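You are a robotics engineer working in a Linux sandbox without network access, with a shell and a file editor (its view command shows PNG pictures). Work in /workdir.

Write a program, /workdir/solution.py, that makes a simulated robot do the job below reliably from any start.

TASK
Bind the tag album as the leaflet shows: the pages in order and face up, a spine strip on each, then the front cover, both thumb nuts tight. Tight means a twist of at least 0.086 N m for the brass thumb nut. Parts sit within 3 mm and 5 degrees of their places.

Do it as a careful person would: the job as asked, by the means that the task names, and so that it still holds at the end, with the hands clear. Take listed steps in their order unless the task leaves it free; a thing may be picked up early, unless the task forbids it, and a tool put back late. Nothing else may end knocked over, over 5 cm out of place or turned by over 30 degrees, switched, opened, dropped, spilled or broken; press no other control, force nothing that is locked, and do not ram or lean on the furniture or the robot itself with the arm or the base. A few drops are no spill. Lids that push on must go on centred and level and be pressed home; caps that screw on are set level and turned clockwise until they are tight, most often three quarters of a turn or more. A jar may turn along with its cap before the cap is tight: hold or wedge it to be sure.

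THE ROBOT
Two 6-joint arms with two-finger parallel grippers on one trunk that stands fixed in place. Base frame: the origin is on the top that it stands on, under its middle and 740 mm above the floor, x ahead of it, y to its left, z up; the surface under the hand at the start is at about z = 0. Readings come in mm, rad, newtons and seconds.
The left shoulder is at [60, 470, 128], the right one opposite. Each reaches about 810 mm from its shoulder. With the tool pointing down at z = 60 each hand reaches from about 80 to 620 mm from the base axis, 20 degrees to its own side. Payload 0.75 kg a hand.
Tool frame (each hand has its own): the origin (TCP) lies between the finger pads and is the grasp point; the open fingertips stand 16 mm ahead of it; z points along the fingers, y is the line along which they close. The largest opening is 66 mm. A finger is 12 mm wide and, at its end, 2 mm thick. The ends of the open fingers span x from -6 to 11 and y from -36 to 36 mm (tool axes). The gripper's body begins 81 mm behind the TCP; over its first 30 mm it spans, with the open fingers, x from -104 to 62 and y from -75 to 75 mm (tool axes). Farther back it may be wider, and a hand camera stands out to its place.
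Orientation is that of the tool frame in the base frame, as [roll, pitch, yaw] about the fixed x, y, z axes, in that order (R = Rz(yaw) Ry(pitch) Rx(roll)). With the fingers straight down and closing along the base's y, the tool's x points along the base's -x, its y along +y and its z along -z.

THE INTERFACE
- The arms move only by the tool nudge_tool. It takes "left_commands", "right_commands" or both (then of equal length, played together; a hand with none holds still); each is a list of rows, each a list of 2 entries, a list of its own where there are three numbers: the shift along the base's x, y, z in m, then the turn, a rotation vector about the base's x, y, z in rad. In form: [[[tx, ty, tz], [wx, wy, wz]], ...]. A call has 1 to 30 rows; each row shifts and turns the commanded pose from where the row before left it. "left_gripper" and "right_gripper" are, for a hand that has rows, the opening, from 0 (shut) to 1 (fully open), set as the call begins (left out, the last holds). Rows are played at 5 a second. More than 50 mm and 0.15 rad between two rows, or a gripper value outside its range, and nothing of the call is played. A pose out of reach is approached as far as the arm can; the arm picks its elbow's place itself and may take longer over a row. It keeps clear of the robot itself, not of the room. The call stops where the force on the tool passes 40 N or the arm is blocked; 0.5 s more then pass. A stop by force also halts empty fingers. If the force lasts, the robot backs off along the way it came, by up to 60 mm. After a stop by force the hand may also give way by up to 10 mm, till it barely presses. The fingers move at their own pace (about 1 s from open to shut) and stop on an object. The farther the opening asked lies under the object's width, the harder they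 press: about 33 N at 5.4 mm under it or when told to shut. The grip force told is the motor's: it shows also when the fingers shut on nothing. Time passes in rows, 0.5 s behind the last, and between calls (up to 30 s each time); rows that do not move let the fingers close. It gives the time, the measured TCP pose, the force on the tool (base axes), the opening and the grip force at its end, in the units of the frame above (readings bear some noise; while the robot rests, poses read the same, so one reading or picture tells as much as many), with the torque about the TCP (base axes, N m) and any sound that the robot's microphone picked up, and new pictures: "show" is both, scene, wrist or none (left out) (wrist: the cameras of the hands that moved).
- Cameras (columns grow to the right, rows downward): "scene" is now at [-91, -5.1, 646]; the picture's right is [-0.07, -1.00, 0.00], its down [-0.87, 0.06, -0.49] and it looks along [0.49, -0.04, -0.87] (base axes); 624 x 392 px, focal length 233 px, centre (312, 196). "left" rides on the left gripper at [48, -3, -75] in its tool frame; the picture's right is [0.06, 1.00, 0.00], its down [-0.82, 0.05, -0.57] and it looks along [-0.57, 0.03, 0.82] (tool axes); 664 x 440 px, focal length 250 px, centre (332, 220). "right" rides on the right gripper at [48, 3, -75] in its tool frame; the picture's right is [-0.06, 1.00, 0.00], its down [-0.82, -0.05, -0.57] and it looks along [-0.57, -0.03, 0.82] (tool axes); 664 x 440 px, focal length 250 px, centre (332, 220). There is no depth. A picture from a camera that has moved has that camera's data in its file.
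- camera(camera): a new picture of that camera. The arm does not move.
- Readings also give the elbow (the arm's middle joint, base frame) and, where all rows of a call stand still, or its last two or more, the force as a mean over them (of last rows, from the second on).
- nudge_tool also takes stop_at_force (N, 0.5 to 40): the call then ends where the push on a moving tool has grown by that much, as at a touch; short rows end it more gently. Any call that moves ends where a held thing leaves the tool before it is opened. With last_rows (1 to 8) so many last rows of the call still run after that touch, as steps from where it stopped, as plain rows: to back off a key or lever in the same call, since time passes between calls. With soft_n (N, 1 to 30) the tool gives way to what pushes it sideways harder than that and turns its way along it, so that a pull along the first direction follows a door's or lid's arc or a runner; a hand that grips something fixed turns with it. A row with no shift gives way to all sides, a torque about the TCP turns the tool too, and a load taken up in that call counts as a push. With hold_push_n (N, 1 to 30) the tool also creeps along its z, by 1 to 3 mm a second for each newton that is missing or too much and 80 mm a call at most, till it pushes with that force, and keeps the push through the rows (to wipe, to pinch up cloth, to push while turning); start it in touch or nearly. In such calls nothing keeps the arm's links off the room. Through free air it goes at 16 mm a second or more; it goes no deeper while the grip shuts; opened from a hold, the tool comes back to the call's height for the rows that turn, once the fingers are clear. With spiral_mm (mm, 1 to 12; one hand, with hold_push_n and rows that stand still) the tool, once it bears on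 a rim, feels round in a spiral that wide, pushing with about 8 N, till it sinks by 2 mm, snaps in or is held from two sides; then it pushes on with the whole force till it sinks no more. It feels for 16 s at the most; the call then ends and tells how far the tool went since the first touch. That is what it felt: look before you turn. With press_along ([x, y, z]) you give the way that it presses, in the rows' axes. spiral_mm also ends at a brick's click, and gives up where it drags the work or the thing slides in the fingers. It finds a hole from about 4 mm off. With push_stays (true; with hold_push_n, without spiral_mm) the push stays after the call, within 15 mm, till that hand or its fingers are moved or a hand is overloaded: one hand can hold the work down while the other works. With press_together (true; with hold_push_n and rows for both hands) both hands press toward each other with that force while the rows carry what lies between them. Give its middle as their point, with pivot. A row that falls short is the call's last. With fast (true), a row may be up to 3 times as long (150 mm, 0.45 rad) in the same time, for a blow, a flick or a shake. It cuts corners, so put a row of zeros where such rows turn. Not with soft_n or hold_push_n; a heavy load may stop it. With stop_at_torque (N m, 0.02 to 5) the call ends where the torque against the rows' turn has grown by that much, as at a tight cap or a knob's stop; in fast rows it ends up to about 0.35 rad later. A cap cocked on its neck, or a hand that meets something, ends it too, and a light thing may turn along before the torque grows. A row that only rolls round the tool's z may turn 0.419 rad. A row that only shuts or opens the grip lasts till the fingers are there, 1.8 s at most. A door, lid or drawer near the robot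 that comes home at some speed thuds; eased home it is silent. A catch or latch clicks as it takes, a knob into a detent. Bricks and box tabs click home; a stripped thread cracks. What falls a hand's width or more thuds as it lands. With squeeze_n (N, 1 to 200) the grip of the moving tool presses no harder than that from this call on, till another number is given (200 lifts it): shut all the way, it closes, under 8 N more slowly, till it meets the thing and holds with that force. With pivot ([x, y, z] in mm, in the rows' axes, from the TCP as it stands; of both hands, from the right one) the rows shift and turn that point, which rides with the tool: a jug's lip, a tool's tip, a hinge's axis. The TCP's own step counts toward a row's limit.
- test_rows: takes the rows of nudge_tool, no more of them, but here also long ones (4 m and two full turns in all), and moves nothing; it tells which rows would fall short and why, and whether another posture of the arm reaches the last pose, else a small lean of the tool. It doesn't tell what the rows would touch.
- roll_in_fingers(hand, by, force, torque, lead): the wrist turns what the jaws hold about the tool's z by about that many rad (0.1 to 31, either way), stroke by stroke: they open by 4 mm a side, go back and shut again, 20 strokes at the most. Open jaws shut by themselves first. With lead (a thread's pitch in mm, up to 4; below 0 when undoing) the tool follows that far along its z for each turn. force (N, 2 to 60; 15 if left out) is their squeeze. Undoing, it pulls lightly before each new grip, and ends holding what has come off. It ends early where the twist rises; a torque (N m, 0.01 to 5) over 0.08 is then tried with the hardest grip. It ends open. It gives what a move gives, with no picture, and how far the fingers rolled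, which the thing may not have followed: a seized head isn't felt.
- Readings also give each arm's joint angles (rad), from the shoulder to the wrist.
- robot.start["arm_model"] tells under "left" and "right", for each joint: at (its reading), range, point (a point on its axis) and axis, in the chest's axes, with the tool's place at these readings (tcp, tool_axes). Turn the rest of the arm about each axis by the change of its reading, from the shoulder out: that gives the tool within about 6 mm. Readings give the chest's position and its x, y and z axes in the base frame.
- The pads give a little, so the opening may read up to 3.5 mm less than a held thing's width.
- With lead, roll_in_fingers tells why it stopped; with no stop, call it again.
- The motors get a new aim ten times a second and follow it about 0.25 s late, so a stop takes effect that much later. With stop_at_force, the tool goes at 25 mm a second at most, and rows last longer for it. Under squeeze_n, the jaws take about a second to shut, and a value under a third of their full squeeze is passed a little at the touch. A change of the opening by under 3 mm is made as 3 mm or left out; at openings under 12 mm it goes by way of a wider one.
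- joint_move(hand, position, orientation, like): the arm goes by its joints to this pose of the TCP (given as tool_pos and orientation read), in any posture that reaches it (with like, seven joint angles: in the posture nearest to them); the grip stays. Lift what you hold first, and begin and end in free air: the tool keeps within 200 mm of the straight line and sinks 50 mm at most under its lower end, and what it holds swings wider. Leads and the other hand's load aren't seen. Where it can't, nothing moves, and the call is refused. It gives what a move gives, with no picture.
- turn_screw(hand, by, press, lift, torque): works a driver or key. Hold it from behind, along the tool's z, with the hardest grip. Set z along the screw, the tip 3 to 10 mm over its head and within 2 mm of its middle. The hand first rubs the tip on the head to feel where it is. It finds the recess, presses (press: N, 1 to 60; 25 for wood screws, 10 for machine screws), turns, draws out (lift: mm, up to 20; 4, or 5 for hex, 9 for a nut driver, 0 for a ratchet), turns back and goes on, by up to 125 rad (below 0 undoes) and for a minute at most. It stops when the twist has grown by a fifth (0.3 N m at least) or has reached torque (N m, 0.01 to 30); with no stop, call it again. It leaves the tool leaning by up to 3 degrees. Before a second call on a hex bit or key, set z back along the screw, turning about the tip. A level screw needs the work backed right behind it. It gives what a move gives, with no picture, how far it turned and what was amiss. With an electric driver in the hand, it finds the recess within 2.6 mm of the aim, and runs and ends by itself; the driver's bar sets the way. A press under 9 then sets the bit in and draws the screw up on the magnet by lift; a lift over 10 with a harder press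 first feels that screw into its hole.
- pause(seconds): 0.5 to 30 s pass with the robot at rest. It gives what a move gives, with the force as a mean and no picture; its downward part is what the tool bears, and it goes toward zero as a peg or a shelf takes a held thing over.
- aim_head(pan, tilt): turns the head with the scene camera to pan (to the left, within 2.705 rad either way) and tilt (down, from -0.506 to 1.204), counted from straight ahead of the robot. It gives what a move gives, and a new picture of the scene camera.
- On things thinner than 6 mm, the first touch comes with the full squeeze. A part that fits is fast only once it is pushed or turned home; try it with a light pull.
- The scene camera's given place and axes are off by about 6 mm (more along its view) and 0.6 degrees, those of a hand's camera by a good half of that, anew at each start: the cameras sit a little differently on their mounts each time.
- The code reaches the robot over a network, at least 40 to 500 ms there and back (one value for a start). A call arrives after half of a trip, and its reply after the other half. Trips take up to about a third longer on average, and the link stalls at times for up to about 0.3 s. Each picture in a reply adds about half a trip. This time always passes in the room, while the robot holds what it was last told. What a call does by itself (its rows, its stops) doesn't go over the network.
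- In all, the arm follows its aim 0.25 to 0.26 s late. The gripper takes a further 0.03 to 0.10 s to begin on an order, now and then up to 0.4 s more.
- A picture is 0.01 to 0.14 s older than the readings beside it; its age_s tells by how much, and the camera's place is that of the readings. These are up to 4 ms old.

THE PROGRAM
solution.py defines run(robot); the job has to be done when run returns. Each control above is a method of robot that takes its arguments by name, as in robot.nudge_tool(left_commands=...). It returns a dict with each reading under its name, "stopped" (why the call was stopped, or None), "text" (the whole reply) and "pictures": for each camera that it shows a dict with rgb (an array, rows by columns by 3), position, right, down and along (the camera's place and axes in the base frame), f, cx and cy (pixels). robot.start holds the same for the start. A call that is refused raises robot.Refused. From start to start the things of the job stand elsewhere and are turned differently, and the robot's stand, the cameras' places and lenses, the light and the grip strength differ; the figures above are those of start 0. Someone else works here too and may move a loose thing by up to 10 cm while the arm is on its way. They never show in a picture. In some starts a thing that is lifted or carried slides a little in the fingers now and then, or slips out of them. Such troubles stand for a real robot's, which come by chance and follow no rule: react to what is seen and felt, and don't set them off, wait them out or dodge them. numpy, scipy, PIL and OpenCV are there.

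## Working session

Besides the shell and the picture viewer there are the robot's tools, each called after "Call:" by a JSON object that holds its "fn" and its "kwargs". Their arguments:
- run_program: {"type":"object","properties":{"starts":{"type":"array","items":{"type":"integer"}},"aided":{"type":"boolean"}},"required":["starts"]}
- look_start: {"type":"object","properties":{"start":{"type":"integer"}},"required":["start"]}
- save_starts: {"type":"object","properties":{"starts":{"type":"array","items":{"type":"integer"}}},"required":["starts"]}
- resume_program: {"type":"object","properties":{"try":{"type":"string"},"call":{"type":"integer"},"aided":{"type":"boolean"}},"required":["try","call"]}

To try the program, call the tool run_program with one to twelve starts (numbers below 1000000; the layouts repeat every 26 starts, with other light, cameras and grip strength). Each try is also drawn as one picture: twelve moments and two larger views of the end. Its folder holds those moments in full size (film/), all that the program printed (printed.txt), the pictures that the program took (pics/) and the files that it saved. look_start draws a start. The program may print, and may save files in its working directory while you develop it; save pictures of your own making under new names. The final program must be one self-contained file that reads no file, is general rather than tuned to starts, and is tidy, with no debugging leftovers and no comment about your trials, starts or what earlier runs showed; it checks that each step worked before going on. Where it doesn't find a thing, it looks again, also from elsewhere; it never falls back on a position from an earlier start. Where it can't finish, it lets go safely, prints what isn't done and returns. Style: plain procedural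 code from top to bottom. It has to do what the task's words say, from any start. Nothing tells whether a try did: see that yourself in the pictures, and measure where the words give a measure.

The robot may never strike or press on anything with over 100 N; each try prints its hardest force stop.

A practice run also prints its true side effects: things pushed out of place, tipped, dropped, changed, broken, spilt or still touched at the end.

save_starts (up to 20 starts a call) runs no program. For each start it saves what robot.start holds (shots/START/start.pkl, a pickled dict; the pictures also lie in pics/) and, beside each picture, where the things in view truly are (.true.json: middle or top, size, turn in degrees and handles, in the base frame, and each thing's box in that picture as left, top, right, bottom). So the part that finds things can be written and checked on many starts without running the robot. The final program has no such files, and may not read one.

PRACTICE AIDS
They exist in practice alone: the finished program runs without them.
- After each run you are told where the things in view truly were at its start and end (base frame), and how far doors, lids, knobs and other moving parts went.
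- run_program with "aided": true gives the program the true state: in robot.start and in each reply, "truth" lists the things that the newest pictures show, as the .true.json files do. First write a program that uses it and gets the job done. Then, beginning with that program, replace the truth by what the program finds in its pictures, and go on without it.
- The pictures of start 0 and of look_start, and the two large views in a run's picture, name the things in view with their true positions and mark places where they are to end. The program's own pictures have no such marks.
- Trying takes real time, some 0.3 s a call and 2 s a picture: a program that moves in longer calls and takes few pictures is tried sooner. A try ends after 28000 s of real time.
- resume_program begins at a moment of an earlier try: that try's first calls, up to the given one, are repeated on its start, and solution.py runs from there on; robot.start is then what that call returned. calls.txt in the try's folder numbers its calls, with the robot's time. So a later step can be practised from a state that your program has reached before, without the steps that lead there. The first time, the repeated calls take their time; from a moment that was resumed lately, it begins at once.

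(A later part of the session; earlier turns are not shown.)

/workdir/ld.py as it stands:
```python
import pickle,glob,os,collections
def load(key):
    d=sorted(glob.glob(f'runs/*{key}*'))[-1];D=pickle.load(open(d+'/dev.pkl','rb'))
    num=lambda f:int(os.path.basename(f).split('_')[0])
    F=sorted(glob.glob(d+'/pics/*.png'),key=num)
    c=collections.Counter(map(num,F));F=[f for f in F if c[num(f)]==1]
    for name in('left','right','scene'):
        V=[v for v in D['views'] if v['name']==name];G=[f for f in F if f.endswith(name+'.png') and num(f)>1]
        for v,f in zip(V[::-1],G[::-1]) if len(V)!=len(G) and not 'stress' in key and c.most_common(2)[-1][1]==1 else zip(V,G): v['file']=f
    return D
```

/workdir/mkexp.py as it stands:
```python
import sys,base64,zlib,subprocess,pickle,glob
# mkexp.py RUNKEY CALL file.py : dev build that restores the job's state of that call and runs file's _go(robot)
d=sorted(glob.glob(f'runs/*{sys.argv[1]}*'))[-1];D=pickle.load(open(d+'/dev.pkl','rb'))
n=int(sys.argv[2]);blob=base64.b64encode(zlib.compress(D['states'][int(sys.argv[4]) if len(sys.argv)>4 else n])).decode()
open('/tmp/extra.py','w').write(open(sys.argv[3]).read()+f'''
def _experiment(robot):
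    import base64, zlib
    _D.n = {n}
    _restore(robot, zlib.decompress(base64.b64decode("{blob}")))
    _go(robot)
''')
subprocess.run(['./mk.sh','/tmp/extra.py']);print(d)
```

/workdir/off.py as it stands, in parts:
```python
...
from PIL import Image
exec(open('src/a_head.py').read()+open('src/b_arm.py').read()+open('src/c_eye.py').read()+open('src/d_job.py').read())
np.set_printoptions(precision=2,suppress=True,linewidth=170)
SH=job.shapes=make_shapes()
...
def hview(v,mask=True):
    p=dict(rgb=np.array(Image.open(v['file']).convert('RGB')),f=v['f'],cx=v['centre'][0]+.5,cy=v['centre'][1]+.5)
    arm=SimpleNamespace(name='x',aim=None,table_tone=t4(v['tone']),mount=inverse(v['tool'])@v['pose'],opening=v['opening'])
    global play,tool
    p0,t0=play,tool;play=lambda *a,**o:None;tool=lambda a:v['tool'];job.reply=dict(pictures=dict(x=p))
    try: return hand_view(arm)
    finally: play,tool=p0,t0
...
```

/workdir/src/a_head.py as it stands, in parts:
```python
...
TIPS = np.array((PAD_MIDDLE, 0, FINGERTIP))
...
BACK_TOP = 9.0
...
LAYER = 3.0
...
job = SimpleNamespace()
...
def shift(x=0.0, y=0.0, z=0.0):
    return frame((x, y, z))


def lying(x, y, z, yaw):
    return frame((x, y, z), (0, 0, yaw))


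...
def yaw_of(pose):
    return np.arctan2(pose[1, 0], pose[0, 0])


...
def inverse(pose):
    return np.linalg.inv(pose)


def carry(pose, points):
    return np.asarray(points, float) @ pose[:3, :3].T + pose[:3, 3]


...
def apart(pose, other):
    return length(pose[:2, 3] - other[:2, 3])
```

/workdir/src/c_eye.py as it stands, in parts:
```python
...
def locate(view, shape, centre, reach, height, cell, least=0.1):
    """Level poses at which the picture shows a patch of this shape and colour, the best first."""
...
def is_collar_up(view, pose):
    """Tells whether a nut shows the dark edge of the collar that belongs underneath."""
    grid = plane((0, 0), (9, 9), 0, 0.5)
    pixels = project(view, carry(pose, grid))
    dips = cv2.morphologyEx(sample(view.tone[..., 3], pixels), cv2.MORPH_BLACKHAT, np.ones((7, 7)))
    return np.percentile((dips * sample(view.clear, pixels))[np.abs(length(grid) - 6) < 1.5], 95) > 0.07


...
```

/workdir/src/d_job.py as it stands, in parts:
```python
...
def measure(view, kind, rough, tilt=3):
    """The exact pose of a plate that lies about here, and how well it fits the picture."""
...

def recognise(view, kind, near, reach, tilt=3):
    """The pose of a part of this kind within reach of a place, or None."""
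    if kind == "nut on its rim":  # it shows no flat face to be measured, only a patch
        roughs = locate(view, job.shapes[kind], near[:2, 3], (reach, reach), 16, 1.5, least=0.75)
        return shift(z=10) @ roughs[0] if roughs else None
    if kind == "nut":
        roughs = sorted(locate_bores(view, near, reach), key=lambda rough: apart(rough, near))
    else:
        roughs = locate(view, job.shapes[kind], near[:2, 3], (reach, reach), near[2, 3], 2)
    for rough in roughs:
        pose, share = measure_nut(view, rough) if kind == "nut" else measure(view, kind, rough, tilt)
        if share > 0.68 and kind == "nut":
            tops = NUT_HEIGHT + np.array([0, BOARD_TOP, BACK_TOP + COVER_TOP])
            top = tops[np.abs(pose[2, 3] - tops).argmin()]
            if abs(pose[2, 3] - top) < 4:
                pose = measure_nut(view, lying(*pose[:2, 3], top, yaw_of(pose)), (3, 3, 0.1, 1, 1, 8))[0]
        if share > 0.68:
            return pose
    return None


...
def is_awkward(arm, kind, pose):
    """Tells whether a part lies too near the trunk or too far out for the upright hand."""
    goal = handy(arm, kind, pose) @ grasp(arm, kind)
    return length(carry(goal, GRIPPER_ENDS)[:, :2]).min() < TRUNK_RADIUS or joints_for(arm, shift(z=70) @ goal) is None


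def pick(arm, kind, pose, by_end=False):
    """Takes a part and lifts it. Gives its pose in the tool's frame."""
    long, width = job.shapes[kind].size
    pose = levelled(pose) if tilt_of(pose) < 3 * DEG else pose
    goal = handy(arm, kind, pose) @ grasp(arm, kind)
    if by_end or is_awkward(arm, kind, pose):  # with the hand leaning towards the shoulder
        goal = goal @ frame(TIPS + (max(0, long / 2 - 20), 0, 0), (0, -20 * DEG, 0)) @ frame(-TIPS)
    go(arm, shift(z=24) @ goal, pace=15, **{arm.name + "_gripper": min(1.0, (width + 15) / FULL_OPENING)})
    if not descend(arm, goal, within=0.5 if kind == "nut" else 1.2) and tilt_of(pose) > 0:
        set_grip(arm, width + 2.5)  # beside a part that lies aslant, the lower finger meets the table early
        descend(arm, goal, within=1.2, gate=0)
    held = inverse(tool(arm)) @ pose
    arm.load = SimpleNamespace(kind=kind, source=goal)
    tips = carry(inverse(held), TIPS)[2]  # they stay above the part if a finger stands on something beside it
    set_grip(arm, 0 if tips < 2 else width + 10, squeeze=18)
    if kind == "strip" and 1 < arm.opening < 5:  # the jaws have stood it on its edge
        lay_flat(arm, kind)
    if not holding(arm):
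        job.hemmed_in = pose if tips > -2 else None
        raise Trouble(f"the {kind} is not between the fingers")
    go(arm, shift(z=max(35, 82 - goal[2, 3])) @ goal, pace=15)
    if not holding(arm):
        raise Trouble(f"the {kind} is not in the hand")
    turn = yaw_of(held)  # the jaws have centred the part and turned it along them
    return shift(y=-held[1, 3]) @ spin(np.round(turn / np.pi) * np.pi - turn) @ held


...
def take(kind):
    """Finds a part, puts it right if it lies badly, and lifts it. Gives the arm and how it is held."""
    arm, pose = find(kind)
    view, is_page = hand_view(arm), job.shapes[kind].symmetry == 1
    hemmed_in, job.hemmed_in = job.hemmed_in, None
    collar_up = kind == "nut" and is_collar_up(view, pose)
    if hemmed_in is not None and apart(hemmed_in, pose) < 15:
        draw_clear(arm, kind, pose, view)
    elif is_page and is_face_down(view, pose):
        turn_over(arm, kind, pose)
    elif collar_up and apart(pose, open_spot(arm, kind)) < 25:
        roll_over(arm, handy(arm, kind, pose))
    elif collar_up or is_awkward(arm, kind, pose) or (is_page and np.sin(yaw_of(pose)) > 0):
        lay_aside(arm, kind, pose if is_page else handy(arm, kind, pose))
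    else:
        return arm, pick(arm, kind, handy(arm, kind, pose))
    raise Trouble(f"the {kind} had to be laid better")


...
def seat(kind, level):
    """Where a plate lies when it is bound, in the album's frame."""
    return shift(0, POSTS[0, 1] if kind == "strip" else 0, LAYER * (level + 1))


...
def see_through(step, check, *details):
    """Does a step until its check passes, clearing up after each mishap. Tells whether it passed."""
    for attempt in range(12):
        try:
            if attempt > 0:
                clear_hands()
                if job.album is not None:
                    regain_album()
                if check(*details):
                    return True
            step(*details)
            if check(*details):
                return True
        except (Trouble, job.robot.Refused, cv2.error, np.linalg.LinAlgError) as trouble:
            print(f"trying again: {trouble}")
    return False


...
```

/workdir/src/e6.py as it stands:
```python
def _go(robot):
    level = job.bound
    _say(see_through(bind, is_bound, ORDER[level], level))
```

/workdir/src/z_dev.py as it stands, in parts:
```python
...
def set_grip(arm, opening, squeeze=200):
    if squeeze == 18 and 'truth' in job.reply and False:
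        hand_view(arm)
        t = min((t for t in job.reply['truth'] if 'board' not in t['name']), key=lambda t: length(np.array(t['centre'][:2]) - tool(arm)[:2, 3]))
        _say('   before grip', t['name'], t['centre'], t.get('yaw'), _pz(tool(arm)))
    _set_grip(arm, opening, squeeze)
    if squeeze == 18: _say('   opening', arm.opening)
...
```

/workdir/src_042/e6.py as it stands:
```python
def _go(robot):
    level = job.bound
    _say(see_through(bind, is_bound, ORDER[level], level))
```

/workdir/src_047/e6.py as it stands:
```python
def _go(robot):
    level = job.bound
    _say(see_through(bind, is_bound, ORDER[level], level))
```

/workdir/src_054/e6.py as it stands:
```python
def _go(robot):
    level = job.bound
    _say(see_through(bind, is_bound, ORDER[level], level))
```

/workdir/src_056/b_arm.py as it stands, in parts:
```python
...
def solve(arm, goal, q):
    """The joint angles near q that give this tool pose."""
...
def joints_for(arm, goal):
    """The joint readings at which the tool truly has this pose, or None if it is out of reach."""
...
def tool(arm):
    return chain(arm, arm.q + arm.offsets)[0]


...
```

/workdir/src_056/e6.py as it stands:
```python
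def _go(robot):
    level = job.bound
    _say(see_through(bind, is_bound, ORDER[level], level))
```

Call:
{"fn": "run_program", "kwargs": {"starts": [21,22], "aided": true}}

```text
start 21: the program ran to its end; ended at 2253 s after 1130 calls; force stops 0; side effects: none; picture: runs/063_start21/film.png
truly, at the start (base frame, mm): album back with two posts middle [354.0, -115.0, 23.0], turned -73.0 degrees; black spine strip middle [282.0, -450.0, 16.0], turned -90.0 degrees; teal tag page middle [383.0, 94.0, 17.0], turned -92.0 degrees; black spine strip middle [324.0, -450.0, 16.0], turned -90.0 degrees; cream tag page middle [303.0, 258.0, 17.0], turned -92.0 degrees; black spine strip middle [366.0, -450.0, 16.0], turned -90.0 degrees; red tag page middle [389.0, 254.0, 17.0], turned -92.0 degrees; black spine strip middle [408.0, -450.0, 16.0], turned -90.0 degrees; blue tag page middle [297.0, 98.0, 17.0], turned -92.0 degrees; album front cover middle [388.0, -290.0, 16.0], turned -90.0 degrees; brass thumb nut middle [297.0, -258.0, 13.0], turned -90.0 degrees; brass thumb nut middle [297.0, -322.0, 13.0], turned -90.0 degrees; tag page board middle [343.0, 176.0, 7.0], turned -92.0 degrees; album parts board middle [345.0, -370.0, 7.0], turned -90.0 degrees; tag album leaflet middle [615.0, -175.0, 133.0], turned -91.0 degrees
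truly, at the end (base frame, mm): album back with two posts middle [150.0, -1.0, 23.0], turned -92.0 degrees; black spine strip middle [112.0, -60.0, 13.0], turned -100.0 degrees; teal tag page middle [150.0, -1.0, 12.0], turned -92.0 degrees; cream tag page middle [150.0, -2.0, 18.0], turned -92.0 degrees; red tag page middle [150.0, -2.0, 24.0], turned -92.0 degrees; black spine strip middle [167.0, -2.0, 25.0], turned -92.0 degrees; blue tag page middle [70.0, 38.0, 3.0], turned -86.0 degrees; album front cover middle [388.0, -290.0, 16.0], turned -90.0 degrees; brass thumb nut middle [307.0, -253.0, 13.0], turned -88.0 degrees; brass thumb nut middle [297.0, -322.0, 13.0], turned -90.0 degrees; album parts board middle [345.0, -370.0, 7.0], turned -90.0 degrees; napkin middle [300.0, -653.0, 20.0], its own corners [[291.0, -565.0, 1.0], [277.0, -635.0, 6.0], [290.0, -757.0, 1.0], [381.0, -594.0, 1.0]], 24% lying open; tag page board middle [342.0, 176.0, 7.0], turned -92.0 degrees; red ribbon reel middle [625.0, -550.0, 12.0], turned -90.0 degrees; tag album leaflet middle [615.0, -175.0, 133.0], turned -91.0 degrees
trying again: dropped
trying again: dropped
trying again: the teal page had to be laid better
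trying again: the teal page is not seen in the hand
trying again: dropped
trying again: the strip is not between the fingers
trying again: the strip had to be laid better
trying again: dropped
trying again: the cream page had to be laid better
trying again: dropped
trying again: dropped
trying again: the red page is not between the fingers
trying again: the red page is not between the fingers
trying again: the red page is not between the fingers
trying again: the red page had to be laid better
trying again: dropped
trying again: the strip is not between the fingers
trying again: the strip had to be laid better
trying again: dropped
trying again: the blue page is not between the fingers
trying again: the blue page had to be laid better
trying again: the blue page is not between the fingers
trying again: the blue page had to be laid better
trying again: the blue page is not between the fingers
trying again: the blue page had to be laid better
trying again: the blue page is not between the fingers
trying again: the left arm fell short
trying again: the left hand cannot reach [70. 90. 82.]
trying again: the left hand cannot reach [71. 90. 82.]
trying again: the left hand cannot reach [71. 90. 82.]
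trying again: the left hand cannot reach [71. 90. 82.]
trying again: the left hand cannot reach [71. 90. 82.]
trying again: the left hand cannot reach [72. 91. 82.]
Not done: binding the blue page (layer 7), binding the strip (layer 8), binding the cover (layer 9), setting on the right nut, tightening the right nut, setting on the left nut, tightening the left nut

start 22: the program ran to its end; ended at 2329 s after 1190 calls; force stops 0; side effects: none; picture: runs/063_start22/film.png
truly, at the start (base frame, mm): album back with two posts middle [368.0, -33.0, 23.0], turned 41.0 degrees; black spine strip middle [282.0, -350.0, 16.0], turned -90.0 degrees; teal tag page middle [388.0, 179.0, 17.0], turned -98.0 degrees; black spine strip middle [324.0, -350.0, 16.0], turned -90.0 degrees; cream tag page middle [324.0, 349.0, 17.0], turned -98.0 degrees; black spine strip middle [366.0, -350.0, 16.0], turned -90.0 degrees; red tag page middle [410.0, 338.0, 17.0], turned -98.0 degrees; black spine strip middle [408.0, -350.0, 16.0], turned -90.0 degrees; blue tag page middle [303.0, 191.0, 17.0], turned -98.0 degrees; album front cover middle [388.0, -190.0, 16.0], turned -90.0 degrees; brass thumb nut middle [297.0, -158.0, 13.0], turned -90.0 degrees; brass thumb nut middle [297.0, -222.0, 13.0], turned -90.0 degrees; album parts board middle [345.0, -270.0, 7.0], turned -90.0 degrees; tag page board middle [356.0, 264.0, 7.0], turned -98.0 degrees; tag album leaflet middle [583.0, -65.0, 133.0], turned -91.0 degrees; napkin middle [300.0, -553.0, 20.0], its own corners [[291.0, -465.0, 1.0], [277.0, -535.0, 6.0], [290.0, -657.0, 1.0], [381.0, -494.0, 1.0]], 24% lying open
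truly, at the end (base frame, mm): album back with two posts middle [151.0, 2.0, 23.0], turned -90.0 degrees; teal tag page middle [152.0, 2.0, 12.0], turned -90.0 degrees; cream tag page middle [152.0, 2.0, 18.0], turned -90.0 degrees; red tag page middle [152.0, 1.0, 24.0], turned -89.0 degrees; blue tag page middle [152.0, 2.0, 30.0], turned -90.0 degrees; album front cover middle [152.0, 2.0, 35.0], turned -90.0 degrees; brass thumb nut middle [169.0, -40.0, 48.0], turned -74.0 degrees; brass thumb nut middle [168.0, 44.0, 48.0], turned -74.0 degrees; napkin middle [300.0, -553.0, 20.0], its own corners [[291.0, -465.0, 1.0], [277.0, -535.0, 6.0], [290.0, -657.0, 1.0], [381.0, -494.0, 1.0]], 24% lying open; rumpled yellow t-shirt middle [290.0, 574.0, 28.0], its own corners (two of the hem, then the upper outer ends) [[227.0, 592.0, 2.0], [256.0, 505.0, 2.0], [286.0, 478.0, 1.0], [246.0, 656.0, 1.0]], the middle of its top edge [389.0, 553.0, 2.0], 20% lying open; album parts board middle [349.0, -270.0, 7.0], turned -91.0 degrees; tag page board middle [370.0, 267.0, 7.0], turned -94.0 degrees; red ribbon reel middle [625.0, -450.0, 12.0], turned -90.0 degrees; pad of kraft card middle [645.0, 570.0, 9.0], turned -83.0 degrees
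trying again: dropped
trying again: dropped
trying again: dropped
trying again: dropped
trying again: dropped
trying again: dropped
trying again: the red page had to be laid better
trying again: dropped
trying again: the strip had to be laid flat
trying again: dropped
trying again: the blue page is not between the fingers
trying again: the blue page had to be laid better
trying again: dropped
trying again: the strip is not between the fingers
trying again: the strip had to be laid better
trying again: dropped
trying again: dropped
trying again: dropped
The album is bound and both nuts are tight.
```

```bash
cd /workdir; grep -n "DROP\|TROUBLE\|DRAGGED\|ASIDE\|TURNED" runs/063_start21/dev.txt | grep -v "go TROUBLE\|bind TROUBLE dropped\|descend TROUBLE\|step_down TR\|view TR" | cut -d: -f2- | cut -c1-210 | tail -42
```

```text
[603] DROP red page (121.1 14.3 78.7 | 179.99 -0.44 86.79) [([138.0, 59.0, 23.0], -105.0, 12), ([625.0, -550.0, 12.0], -90.0, 0)]
[630] pick TROUBLE the red page is not between the fingers
[630] bind TROUBLE the red page is not between the fingers
[656] pick TROUBLE the red page is not between the fingers
[656] bind TROUBLE the red page is not between the fingers
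[676] pick TROUBLE the red page is not between the fingers
[676] bind TROUBLE the red page is not between the fingers
[704] DRAGGED red page (132.5 54.6 23.1 | 6.42 -9.41 -108.17) to (137.4 110.4 86.6 | -178.83 37.84 74.18)
[704] bind TROUBLE the red page had to be laid better
[779] DROP strip (145.3 -17.2 78.3 | 179.55 -0.70 -91.48) [([110.0, -58.0, 16.0], -116.0, 180), ([184.0, -72.0, 2.0], -90.0, 180)]
[801] pick TROUBLE the strip is not between the fingers
[801] bind TROUBLE the strip is not between the fingers
[838] DRAGGED strip (178.3 -71.2 3.0 | 0.38 -2.07 88.77) to (206.2 -127.5 90.1 | 178.28 38.13 -92.54)
[838] bind TROUBLE the strip had to be laid better
[912] DROP blue page (119.2 9.8 65.9 | 179.23 -1.13 88.30) [([93.0, 17.0, 14.0], -93.0, 24)]
[912] look_in_hand TROUBLE dropped
[935] pick TROUBLE the blue page is not between the fingers
[935] lay_aside TROUBLE the blue page is not between the fingers
[935] bind TROUBLE the blue page is not between the fingers
[965] DRAGGED blue page (87.2 18.5 13.5 | 24.78 -0.10 -94.96) to (96.7 65.6 92.8 | 174.53 41.80 85.82)
[965] bind TROUBLE the blue page had to be laid better
[983] pick TROUBLE the blue page is not between the fingers
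[983] lay_aside TROUBLE the blue page is not between the fingers
[983] bind TROUBLE the blue page is not between the fingers
[1021] DRAGGED blue page (68.1 26.7 1.8 | 1.41 -1.03 -92.63) to (124.5 78.7 85.6 | 178.96 38.28 87.96)
[1021] bind TROUBLE the blue page had to be laid better
[1045] pick TROUBLE the blue page is not between the fingers
[1045] lay_aside TROUBLE the blue page is not between the fingers
[1045] bind TROUBLE the blue page is not between the fingers
[1079] DRAGGED blue page (87.4 34.8 2.2 | 0.58 -0.36 -96.43) to (86.0 86.9 81.3 | 178.38 38.45 84.08)
[1079] bind TROUBLE the blue page had to be laid better
[1099] pick TROUBLE the blue page is not between the fingers
[1099] lay_aside TROUBLE the blue page is not between the fingers
[1099] bind TROUBLE the blue page is not between the fingers
[1117] draw_clear TROUBLE the left arm fell short
[1117] bind TROUBLE the left arm fell short
[1118] clear_hands TROUBLE the left hand cannot reach [70. 90. 82.]
[1119] clear_hands TROUBLE the left hand cannot reach [71. 90. 82.]
[1120] clear_hands TROUBLE the left hand cannot reach [71. 90. 82.]
[1121] clear_hands TROUBLE the left hand cannot reach [71. 90. 82.]
[1122] clear_hands TROUBLE the left hand cannot reach [71. 90. 82.]
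[1123] clear_hands TROUBLE the left hand cannot reach [72. 91. 82.]
```

```bash
cd /workdir; awk -F'[][]' '$2>=912 && $2<=1119' runs/063_start21/dev.txt | grep -v "fit \|posts\|measure.* 0\.[0-5][0-9]\]\|CHECK\|== \|bind TR\|lay_aside TR" | cut -c1-150; python3 - <<'E'
import pickle
D=pickle.load(open('runs/063_start21/dev.pkl','rb'))
print([(v['n'],v['name'][0]) for v in D['views'] if v['n']>912])
E
```

```text
[912] DROP blue page (119.2 9.8 65.9 | 179.23 -1.13 88.30) [([93.0, 17.0, 14.0], -93.0, 24)]
[912] hand_view TROUBLE dropped
[912] look_in_hand TROUBLE dropped
[923]   measure blue page [(86.9 18.7 13.9 | 25.04 -0.00 -94.37) 0.94]
[925]   measure blue page [(87.1 18.5 13.5 | 25.01 -0.15 -94.51) 0.83]
[931]   descend False z 21.3 [  1.27  -1.   -11.62] [ 0.19 -0.13  0.16] F [2.4, 0.1, 4.2]
[934]   descend False z 21.3 [ 1.45 -1.68 -9.6 ] [-0.53 -0.16  0.49] F [0.4, 0.0, 2.9]
[935]    opening 62.9
[935] pick TROUBLE the blue page is not between the fingers
[948]   measure blue page [(87.2 18.5 13.5 | 24.78 -0.10 -94.96) 0.85]
[960]   descend True z 39.4 [0.68 0.24 0.69] [0.03 0.2  0.49] F [0.2, -0.6, 0.9]
[965] DRAGGED blue page (87.2 18.5 13.5 | 24.78 -0.10 -94.96) to (96.7 65.6 92.8 | 174.53 41.80 85.82)
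[974]   measure blue page [(68.7 26.6 3.1 | 0.29 0.03 -93.35) 0.95]
[976]   measure blue page [(68.2 26.5 1.8 | 1.58 -0.90 -92.79) 0.91]
[982]   descend False z 10.6 [ 0.8  -1.36 -9.85] [0.01 0.6  0.83] F [1.6, 3.4, 7.2]
[983]    opening 66.0
[983] pick TROUBLE the blue page is not between the fingers
[995]   measure blue page [(68.1 26.7 1.8 | 1.41 -1.03 -92.63) 0.92]
[1016]   descend False z 20.3 [ 0.1   2.39 -3.35] [ 0.47 -0.31  0.11] F [-0.6, -3.3, 1.9]
[1021] DRAGGED blue page (68.1 26.7 1.8 | 1.41 -1.03 -92.63) to (124.5 78.7 85.6 | 178.96 38.28 87.96)
[1031]   measure blue page [(89.2 35.1 2.4 | 0.38 -0.33 -98.15) 0.88]
[1033]   measure blue page [(89.4 35.0 2.3 | 0.30 -0.44 -98.11) 0.85]
[1041]   descend False z 11.1 [ 0.02  0.51 -9.57] [0.32 0.71 0.75] F [0.7, 3.8, 7.5]
[1044]   descend False z 11.1 [ 2.27  0.76 -9.58] [0.44 0.63 0.77] F [-0.8, 3.0, 8.0]
[1045]    opening 63.6
[1045] pick TROUBLE the blue page is not between the fingers
[1058]   measure blue page [(87.4 34.8 2.2 | 0.58 -0.36 -96.43) 0.90]
[1074]   descend False z 20.9 [-0.56  0.59 -2.87] [-0.33  0.44 -0.18] F [1.1, -2.7, 1.8]
[1079] DRAGGED blue page (87.4 34.8 2.2 | 0.58 -0.36 -96.43) to (86.0 86.9 81.3 | 178.38 38.45 84.08)
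[1090]   measure blue page [(64.4 39.8 1.7 | 1.43 -1.01 -85.91) 0.93]
[1092]   measure blue page [(64.1 39.9 1.9 | 1.86 -0.92 -86.13) 0.93]
[1098]   descend False z 10.6 [ 0.49 -0.8  -9.42] [-0.23 -0.13  0.11] F [0.1, 3.4, 12.3]
[1099]    opening 66.0
[1099] pick TROUBLE the blue page is not between the fingers
[1112]   measure blue page [(64.4 39.8 2.0 | 1.31 -0.79 -85.99) 0.92]
[1117] step_down TROUBLE the left arm fell short
[1117] descend TROUBLE the left arm fell short
[1117] draw_clear TROUBLE the left arm fell short
[1118] go TROUBLE the left hand cannot reach [70. 90. 82.]
[1118] clear_hands TROUBLE the left hand cannot reach [70. 90. 82.]
[1119] go TROUBLE the left hand cannot reach [71. 90. 82.]
[1119] clear_hands TROUBLE the left hand cannot reach [71. 90. 82.]
[(919, 'l'), (921, 'l'), (923, 'l'), (925, 'l'), (926, 'l'), (942, 'r'), (944, 'r'), (948, 'l'), (949, 'l'), (970, 'l'), (972, 'l'), (974, 'l'), (976, 'l'), (977, 'l'), (989, 'r'), (991, 'r'), (995, 'l'), (996, 'l'), (1027, 'l'), (1029, 'l'), (1031, 'l'), (1033, 'l'), (1034, 'l'), (1051, 'r'), (1053, 'r'), (1058, 'l'), (1059, 'l'), (1086, 'l'), (1088, 'l'), (1090, 'l'), (1092, 'l'), (1093, 'l'), (1106, 'r'), (1108, 'r'), (1112, 'l'), (1113, 'l'), (1130, 'l')]
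```

```bash
cd /workdir; python3 sh.py 063_start21 926,977,1034,1093 1.0 2
```

```text
(no output)
```

View /workdir/pics/m.png

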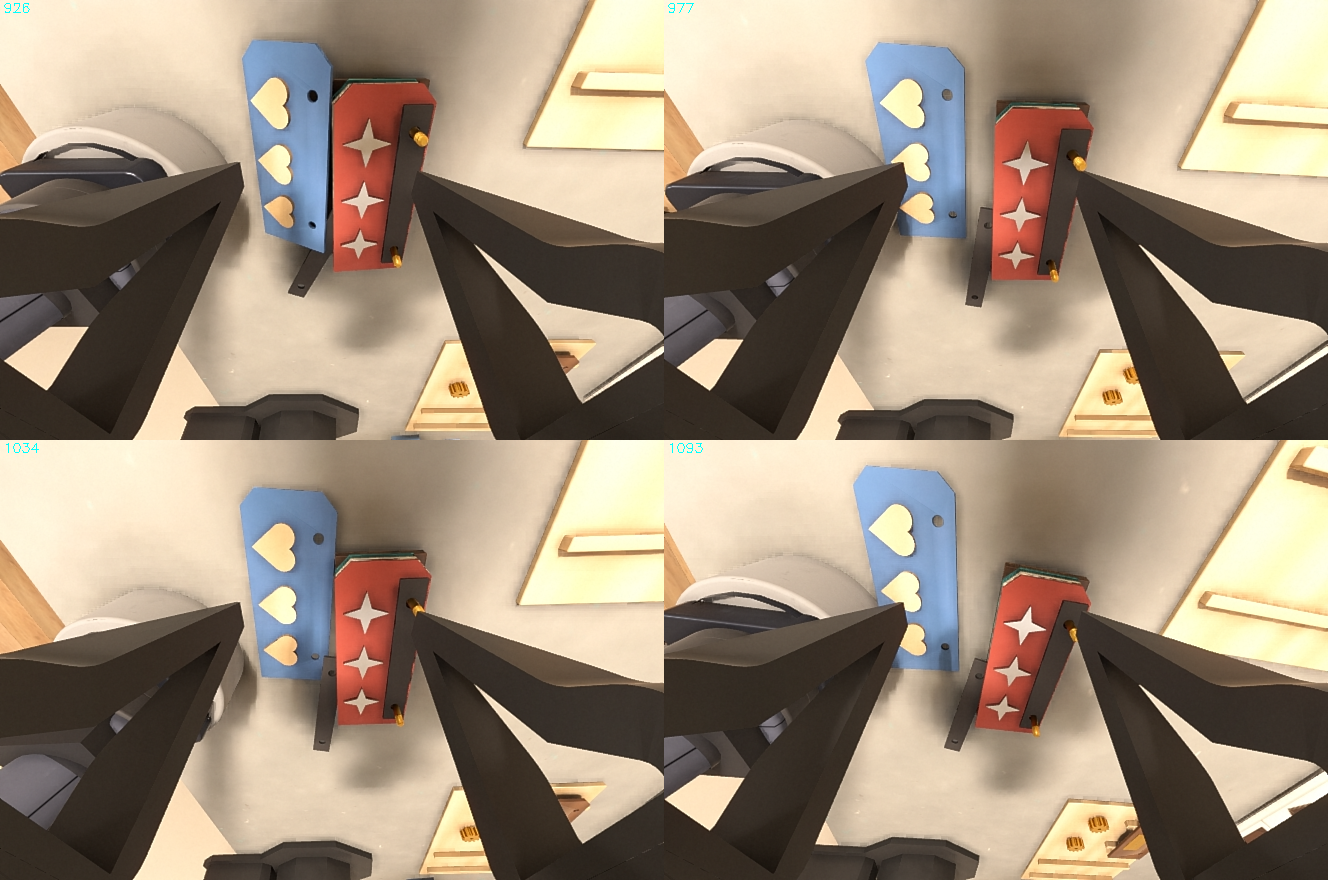

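```bash
cd /workdir; cat > /tmp/a.py <<'E'
exec(open('off.py').read())
D=load('063_start21')
print(sorted(D['states'])[-5:])
for s in D['steps'][-4:]: print(s['n'],s['z'],s['q'],s['aim'],s['miss'])
J=pickle.loads(D['states'][max(D['states'])])['job']
a=J['arms'][0];print(a.q,a.aim,a.offsets);p=tool(a);print(p)
for z in (0,5,20,40,82-p[2,3]): g=shift(z=z)@p;print(z,joints_for(a,g),solve(a,g,a.q+a.offsets)-a.offsets)
E
python3 /tmp/a.py; grep "^\[111[3-9]\]" runs/063_start21/dev.txt | cut -c1-400
```

```text
[1088, 1103, 1108, 1127, 1130]
1095 23.256130854156027 [ 1.55  0.13  2.2  -0.    0.48  0.1 ] [ 1.55  0.13  2.2  -0.01  0.48  0.11] [ -1.55  -0.35 -25.93  -0.    -0.    -0.  ]
1096 20.15868367404954 [ 1.55  0.14  2.21 -0.01  0.48  0.1 ] [ 1.55  0.14  2.21 -0.02  0.47  0.11] [  0.93   0.13 -12.62  -0.    -0.01  -0.01]
1097 20.058624422083597 [ 1.55  0.14  2.21 -0.01  0.48  0.1 ] [ 1.55  0.14  2.21 -0.02  0.46  0.11] [ 0.49 -0.7  -9.52 -0.   -0.    0.  ]
1115 50.64903679848868 [ 1.51 -0.    2.42 -0.48  0.06  0.53] [ 1.51 -0.01  2.42 -0.57  0.06  0.63] [ -0.59   3.1  -44.59   0.01   0.01   0.01]
[ 1.33  0.43  1.44  0.05  1.31 -0.28] [ 1.33  0.42  1.42  0.05  1.31 -0.28] [ 0.03 -0.01  0.   -0.04 -0.02  0.02]
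[[  0.05   1.    -0.01 155.77]
 [  1.    -0.05   0.01  17.4 ]
 [  0.01  -0.01  -1.    91.03]
 [  0.     0.     0.     1.  ]]
0 [ 1.33  0.43  1.44  0.05  1.31 -0.28] [ 1.33  0.43  1.44  0.05  1.31 -0.28]
5 [ 1.33  0.42  1.43  0.05  1.33 -0.28] [ 1.33  0.42  1.43  0.05  1.33 -0.28]
20 [ 1.33  0.41  1.4   0.05  1.37 -0.28] [ 1.33  0.41  1.4   0.05  1.37 -0.28]
40 [ 1.33  0.4   1.35  0.05  1.43 -0.28] [ 1.33  0.4   1.35  0.05  1.43 -0.28]
-9.03062885059559 [ 1.33  0.44  1.45  0.05  1.29 -0.28] [ 1.33  0.44  1.45  0.05  1.29 -0.28]
[1117] step_down TROUBLE the left arm fell short
[1117] descend TROUBLE the left arm fell short
[1117] draw_clear TROUBLE the left arm fell short
[1117] bind TROUBLE the left arm fell short
[1118] go TROUBLE the left hand cannot reach [70. 90. 82.]
[1118] clear_hands TROUBLE the left hand cannot reach [70. 90. 82.]
[1119] go TROUBLE the left hand cannot reach [71. 90. 82.]
[1119] clear_hands TROUBLE the left hand cannot reach [71. 90. 82.]
```

```bash
cd /workdir; n=$(grep "DROP strip" runs/063_start21/dev.txt | head -1 | awk -F'[][]' '{print $2}'); awk -F'[][]' -v n=$n '$2>=n && $2<=n+95' runs/063_start21/dev.txt | grep -v "fit \|posts\|CHECK\|== \|bind TR" | cut -c1-190
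```

```text
[275] DROP strip (151.5 -17.0 74.9 | -179.81 -1.13 -90.29) [([155.0, -47.0, 17.0], -86.0, 180), ([324.0, -450.0, 16.0], -90.0, 0), ([366.0, -450.0, 16.0], -90.0, 0), ([408.0, -450.0, 16.0], 
[275] go TROUBLE dropped
[286]   measure strip [(148.1 -46.5 19.5 | -0.40 0.21 93.15) 0.86]
[288]   measure strip [(149.0 -45.8 16.6 | -0.50 -0.73 92.99) 0.80]
[292]   descend False z 27.6 [ -1.72  -0.51 -22.66] [0.1  0.33 0.04] F [0.1, -5.5, 1.9]
[295]   descend False z 27.6 [ -1.91  -1.12 -22.76] [0.1  0.21 0.27] F [0.0, -2.2, 0.6]
[296]    opening 26.2
[296] pick TROUBLE the strip is not between the fingers
[306]   measure strip [(144.9 -36.5 16.7 | -0.07 -0.20 92.04) 0.75]
[320]   descend True z 35.4 [0.63 0.8  1.12] [ 0.12  0.18 -0.39] F [-0.6, -0.2, 0.2]
[325] DRAGGED strip (144.9 -36.5 16.7 | -0.07 -0.20 92.04) to (134.6 -85.8 92.1 | -174.81 41.53 -88.52)
[334]   measure strip [(122.8 -32.1 16.6 | 0.17 -0.26 83.75) 0.66]
[334]   measure strip [(18.6 -45.2 23.8 | 1.07 0.62 -1.18) 0.24]
[334]   measure strip [(22.8 -71.3 18.8 | 0.25 -0.61 50.10) 0.20]
[336] survey strip [(356, -441), (311, -441), (392, -438), (116, -393), (143, -456), (125, -531)]
[338]   measure strip [(365.7 -447.7 17.2 | -0.47 -0.21 88.73) 0.83]
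[346]   descend True z 28.2 [-1.3  -0.73 -0.11] [-0.11  0.34 -0.38] F [0.6, -1.1, 2.1]
[347]    opening 15.0
[353]   descend True z 71.1 [-1.13 -0.03 -0.53] [0.15 0.42 0.46] F [0.6, -0.3, 1.3]
[354]   held strip (4.2 -0.1 11.1 | -179.68 -0.32 0.27) opening 15.0 grip 16.8
[365]   descend True z 54.6 [-0.12 -0.56  1.28] [-0.33 -0.3  -0.1 ] F [0.3, 2.8, 0.9]
[366]   held strip (4.3 -0.0 10.9 | -179.56 -0.56 0.22) opening 15.0 grip 17.6
[370]   descend True z 29.2 [ 0.02 -0.3  -0.  ] [-0.41 -0.3  -0.01] F [0.4, -0.3, 3.0]
```

```bash
cd /workdir; python3 sh.py 063_start21 288,306,334,374 1.5 2 180,0,520,300
```

```text
(no output)
```

View /workdir/pics/m.png

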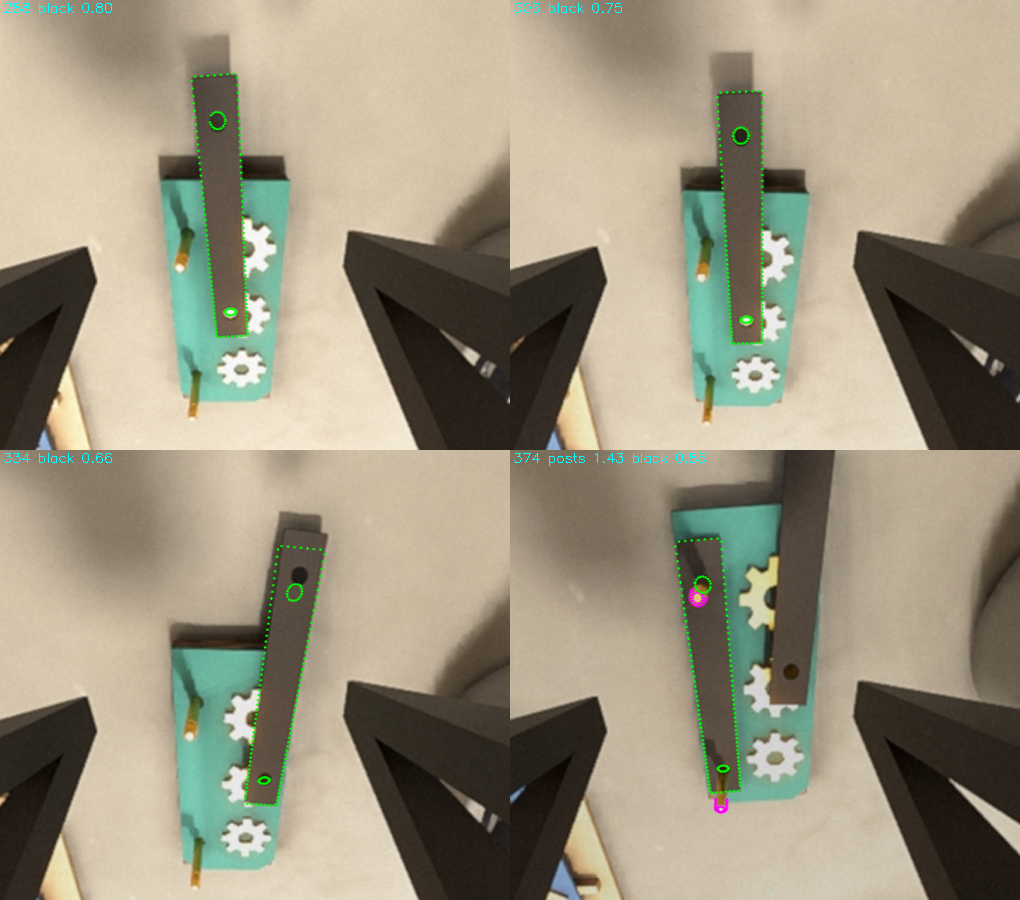

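```bash
cd /workdir; grep -H "measure strip" runs/04*/dev.txt runs/05*/dev.txt runs/06*/dev.txt | awk '{s=$NF+0; if (s>0.42 && s<0.76) print}' | sed 's/runs.//; s/.dev.txt//' | cut -c1-120 | head -50; grep -h "measure strip" runs/04*/dev.txt runs/05*/dev.txt runs/06*/dev.txt | awk '{s=int(($NF+0)*10); c[s]++} END{for(i=0;i<=10;i++) printf "%d:%d ", i, c[i]}'
cat > /tmp/a.py <<'E'
exec(open('off.py').read())
D=load('063_start21');view=hview([v for v in D['views'] if v['n']==334][0])
v=[v for v in D['views'] if v['n']==334][0]
for f in v['fits'][:13]: print('%.2f'%f['share'],f['pose'][:3,3],Rotation.from_matrix(f['pose'][:3,:3]).as_euler('xyz',degrees=True))
E
python3 /tmp/a.py
```

```text
040_start11:[456]   measure strip [(168.8 -115.1 19.3 | 25.14 -10.63 93.54) 0.71]
040_start11:[458]   measure strip [(168.0 -113.6 22.5 | 4.19 -8.73 94.02) 0.72]
040_start11:[476]   measure strip [(161.4 -114.0 22.9 | 27.26 -7.96 92.65) 0.71]
040_start11:[504]   measure strip [(178.3 -110.2 20.3 | 2.14 -9.87 91.75) 0.75]
044_start11:[466]   measure strip [(153.4 -88.3 2.3 | -0.19 0.14 2.66) 0.55]
044_start11:[466]   measure strip [(185.0 -72.5 -1.8 | 1.19 32.46 93.32) 0.57]
044_start11:[466]   measure strip [(141.9 -103.1 21.3 | -5.28 16.90 15.81) 0.61]
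045_start14:[1108]   measure strip [(276.5 -419.3 13.8 | -0.82 -0.10 89.44) 0.75]
051_start20:[280]   measure strip [(264.7 -364.0 2.5 | -6.43 0.45 82.88) 0.67]
051_start20:[280]   measure strip [(309.7 -374.0 2.0 | -2.18 0.03 82.43) 0.66]
055_start109:[277]   measure strip [(248.9 -430.7 -0.3 | -4.32 0.36 85.49) 0.67]
055_start109:[277]   measure strip [(296.5 -444.1 3.0 | -4.57 -0.59 84.66) 0.67]
055_start110:[279]   measure strip [(405.9 -427.7 10.2 | 1.43 -0.21 89.83) 0.62]
055_start110:[279]   measure strip [(363.7 -429.3 9.9 | 0.85 0.05 89.62) 0.65]
055_start113:[366]   measure strip [(395.8 -273.3 16.1 | 0.66 -0.13 91.54) 0.54]
055_start113:[366]   measure strip [(353.6 -274.3 15.4 | 0.66 -0.09 91.51) 0.66]
056_start20:[817]   measure strip [(221.2 -57.3 0.6 | 0.09 2.74 83.92) 0.47]
056_start20:[1047]   measure strip [(350.7 -445.1 6.5 | -1.44 -14.45 170.99) 0.68]
056_start20:[1246]   measure strip [(195.7 4.9 -14.4 | 1.49 1.19 86.54) 0.48]
056_start20:[1262]   measure strip [(85.4 -374.5 16.6 | 0.69 -0.34 0.14) 0.61]
056_start20:[1279]   measure strip [(68.0 376.0 -1.1 | -0.54 11.84 0.52) 0.52]
056_start20:[1349]   measure strip [(195.7 5.6 -11.3 | -0.54 -2.47 85.67) 0.45]
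056_start20:[1366]   measure strip [(81.6 -374.5 0.6 | -0.08 -15.27 0.25) 0.59]
056_start20:[1383]   measure strip [(82.6 375.9 12.9 | -0.01 -12.20 -0.19) 0.56]
056_start20:[1401]   measure strip [(195.9 11.6 -17.3 | 2.91 -9.92 85.66) 0.51]
056_start20:[1455]   measure strip [(196.6 11.6 -14.7 | 1.29 -12.22 85.02) 0.49]
056_start20:[1471]   measure strip [(79.2 -374.3 1.9 | -0.19 -7.23 0.16) 0.63]
056_start20:[1488]   measure strip [(84.4 375.7 16.3 | -0.31 -11.38 0.72) 0.43]
056_start20:[1506]   measure strip [(196.0 8.4 -14.4 | 1.44 -18.09 84.62) 0.48]
056_start20:[1520]   measure strip [(153.8 -80.7 21.7 | 0.48 22.85 86.50) 0.45]
056_start20:[1522]   measure strip [(84.9 -374.1 14.5 | 0.03 0.17 0.08) 0.58]
056_start20:[1539]   measure strip [(77.2 375.9 2.6 | 0.39 -9.04 0.97) 0.49]
056_start20:[1557]   measure strip [(196.0 14.2 -18.2 | 3.46 -14.19 85.01) 0.51]
056_start20:[1573]   measure strip [(78.8 -374.3 -0.6 | 0.08 -9.81 0.20) 0.62]
056_start20:[1590]   measure strip [(83.2 376.5 16.1 | -0.09 -14.28 -2.56) 0.52]
056_start20:[1608]   measure strip [(196.2 2.1 -7.3 | 1.02 1.43 86.58) 0.46]
056_start20:[1608]   measure strip [(145.8 -59.6 1.0 | 0.26 16.63 146.05) 0.45]
056_start20:[1623]   measure strip [(135.1 -96.2 20.7 | 4.10 -2.30 -2.67) 0.45]
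056_start20:[1623]   measure strip [(155.3 -56.2 13.5 | -1.37 15.56 84.85) 0.43]
056_start20:[1625]   measure strip [(75.6 -374.2 4.3 | 0.13 -13.14 0.17) 0.68]
056_start20:[1645]   measure strip [(81.7 375.6 19.2 | -0.39 -0.82 0.49) 0.52]
056_start20:[1663]   measure strip [(144.7 -66.0 9.1 | -0.27 15.49 149.94) 0.47]
056_start20:[1673]   measure strip [(117.5 -545.7 -18.9 | -10.47 3.11 47.72) 0.48]
056_start20:[1678]   measure strip [(152.5 -72.0 11.5 | 0.30 20.98 85.69) 0.45]
056_start20:[1680]   measure strip [(79.5 -374.3 -0.8 | -0.20 -12.84 0.14) 0.64]
056_start20:[1697]   measure strip [(77.0 375.1 4.8 | -0.98 -11.02 2.37) 0.44]
056_start20:[1715]   measure strip [(130.5 -56.7 -3.9 | 1.36 10.94 166.30) 0.62]
056_start20:[1730]   measure strip [(135.3 -92.1 18.9 | -1.17 2.33 174.69) 0.46]
056_start20:[1732]   measure strip [(81.7 -374.3 4.0 | 0.46 -8.91 0.13) 0.67]
056_start20:[1749]   measure strip [(75.5 375.8 2.9 | -0.59 -7.06 -0.06) 0.49]
0:193 1:256 2:171 3:116 4:30 5:17 6:23 7:27 8:64 9:98 10:3 0.61 [123.1  -39.57  21.73] [ 1.04 -4.57 82.9 ]
0.55 [121.54 -41.66  15.78] [ 0.01 -0.22 83.8 ]
0.64 [123.1  -37.6   20.78] [ 0.08 -1.89 83.48]
0.66 [122.77 -32.09  16.55] [ 0.17 -0.26 83.75]
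0.61 [123.54 -41.89  24.63] [ 1.07 -4.88 82.82]
0.64 [122.55 -31.88  15.36] [ 1.18 -1.23 83.54]
0.64 [122.66 -31.98  15.88] [ 1.08 -0.8  83.63]
0.62 [123.71 -41.79  25.32] [ 0.79 -3.84 83.09]
0.62 [123.97 -41.69  26.42] [ 0.62 -2.27 83.47]
0.57 [124.07 -41.66  26.84] [ 0.26 -1.72 83.59]
0.63 [123.78 -41.76  25.64] [ 0.63 -3.36 83.2 ]
0.60 [124.08 -41.67  26.83] [ 0.28 -1.79 83.54]
0.59 [124.11 -41.66  26.96] [ 0.22 -1.61 83.57]
```

```bash
cd /workdir; python3 - <<'E'
s=open('src/d_job.py').read()
s=s.replace('''def recognise(view''','''def is_stray_strip(kind, pose):
    """Tells whether this is a strip that lies loose on the uppermost page."""
    return kind == "strip" and apart(pose, job.album) < 75 and abs(pose[2, 3] - BACK_TOP - LAYER * job.bound - 5) < 7


def recognise(view''')
s=s.replace('''        if share > 0.68:
            return pose
''','''        if share > (0.54 if is_stray_strip(kind, pose) else 0.68):
            return pose
''')
s=s.replace('''    elif collar_up or is_awkward(arm, kind, pose) or (is_page and np.sin(yaw_of(pose)) > 0):
''','''    elif collar_up or wrong_way or is_awkward(arm, kind, pose) or is_stray_strip(kind, pose):
''')
s=s.replace('''    collar_up = kind == "nut" and is_collar_up(view, pose)
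''','''    collar_up = kind == "nut" and is_collar_up(view, pose)
    wrong_way = is_page and np.sin(yaw_of(pose)) > 0
''')
old='''    tips = carry(inverse(held), TIPS)[2]  # they stay above the part if a finger stands on something beside it
    set_grip(arm, 0 if tips < 2 else width + 10, squeeze=18)
'''
new='''    tips = carry(inverse(held), TIPS + [(-6, 0, 0), (6, 0, 0)])[:, 2].min()
    set_grip(arm, 0 if tips < 2.5 else width + 10, squeeze=18)  # higher up, a finger stands on something beside it
'''
assert old in s
s=s.replace(old,new).replace("for attempt in range(12):","for attempt in range(16):")
open('src/d_job.py','w').write(s)
E
cat > /tmp/a.py <<'E'
exec(open('off.py').read())
import re
for key in sys.argv[1].split(','):
    D=load(key);d=sorted(glob.glob(f'runs/*{key}*'))[-1]
    for l in open(d+'/dev.txt'):
        m=re.match(r"\[(\d+)\] CHECK \('(\w+) page', (\d)\) True \((\S+) (\S+)",l)
        if not m: continue
        n,level=int(m[1]),int(m[3]);job.bound=level+1;job.album=lying(float(m[4]),float(m[5]),9,-np.pi/2)
        view=hview([v for v in D['views'] if v['n']==n][0]);near=job.album@seat('strip',level+1)
        out=[]
        for r in locate(view,SH['strip'],near[:2,3],(130,130),near[2,3],2):
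            p,s=measure(view,'strip',r)
            if s>.35: out.append('%s %.2f %d'%(p[:3,3].round(),s,is_stray_strip('strip',p)))
        print(key,n,m[2],out,flush=True)
E
(python3 /tmp/a.py 055_start24,055_start25,055_start109,055_start110,051_start19 > /tmp/o1 2>&1 &  python3 /tmp/a.py 055_start113,055_start116,051_start20,051_start21,051_start22,063_start22 >/tmp/o2 2>&1; wait); cat /tmp/o1 /tmp/o2 | grep -v "\[\]" | cut -c1-150; cat /tmp/o1 /tmp/o2 | wc -l
```

```text
055_start24 211 cream ['[192.   7.   7.] 0.40 0']
055_start24 368 blue ['[52. -5. 56.] 0.37 0']
055_start25 114 teal ['[181.   0.  15.] 0.36 1']
055_start25 352 blue ['[ 44. -24.  46.] 0.40 0']
063_start22 335 cream ['[ 213. -120.   57.] 0.41 0']
063_start22 745 blue ['[ 234. -220.    3.] 0.99 0']
44
```

```bash
cd /workdir; grep "== bind" runs/063_start21/dev.txt | awk -F'[][]' '($2>325 && $2<335) || ($2>965 && $2<975)'; python3 mkexp.py 063_start21 972 src/e6.py
```

```text
[331] == bind [strip 1]
[972] == bind [blue page 6]
runs/063_start21
```

Call:
{"fn": "resume_program", "kwargs": {"try": "runs/063_start21", "call": 972, "aided": true}}

```text
start 21: the program ran to its end; ended at 2028 s after 73 calls; force stops 0; side effects: none; picture: runs/064_start21/film.png
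truly, at the start (base frame, mm): album back with two posts middle [354.0, -115.0, 23.0], turned -73.0 degrees; black spine strip middle [282.0, -450.0, 16.0], turned -90.0 degrees; teal tag page middle [383.0, 94.0, 17.0], turned -92.0 degrees; black spine strip middle [324.0, -450.0, 16.0], turned -90.0 degrees; cream tag page middle [303.0, 258.0, 17.0], turned -92.0 degrees; black spine strip middle [366.0, -450.0, 16.0], turned -90.0 degrees; red tag page middle [389.0, 254.0, 17.0], turned -92.0 degrees; black spine strip middle [408.0, -450.0, 16.0], turned -90.0 degrees; blue tag page middle [297.0, 98.0, 17.0], turned -92.0 degrees; album front cover middle [388.0, -290.0, 16.0], turned -90.0 degrees; brass thumb nut middle [297.0, -258.0, 13.0], turned -90.0 degrees; brass thumb nut middle [297.0, -322.0, 13.0], turned -90.0 degrees; tag page board middle [343.0, 176.0, 7.0], turned -92.0 degrees; album parts board middle [345.0, -370.0, 7.0], turned -90.0 degrees; tag album leaflet middle [615.0, -175.0, 133.0], turned -91.0 degrees
truly, at the end (base frame, mm): album back with two posts middle [149.0, -2.0, 23.0], turned -90.0 degrees; black spine strip middle [112.0, -61.0, 13.0], turned -98.0 degrees; teal tag page middle [148.0, -1.0, 12.0], turned -90.0 degrees; cream tag page middle [149.0, -2.0, 18.0], turned -90.0 degrees; red tag page middle [148.0, -2.0, 24.0], turned -90.0 degrees; blue tag page middle [149.0, -2.0, 30.0], turned -90.0 degrees; album front cover middle [388.0, -290.0, 16.0], turned -90.0 degrees; brass thumb nut middle [307.0, -253.0, 13.0], turned -88.0 degrees; brass thumb nut middle [297.0, -322.0, 13.0], turned -90.0 degrees; album parts board middle [345.0, -370.0, 7.0], turned -90.0 degrees; napkin middle [300.0, -653.0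, 20.0], its own corners [[291.0, -565.0, 1.0], [277.0, -635.0, 6.0], [290.0, -757.0, 1.0], [381.0, -594.0, 1.0]], 24% lying open; tag page board middle [342.0, 176.0, 7.0], turned -92.0 degrees; red ribbon reel middle [625.0, -550.0, 12.0], turned -90.0 degrees; tag album leaflet middle [615.0, -175.0, 133.0], turned -91.0 degrees
trying again: the blue page had to be laid better
```

```bash
cd /workdir; python3 mkexp.py 063_start21 331 src/e6.py
```

```text
runs/063_start21
```

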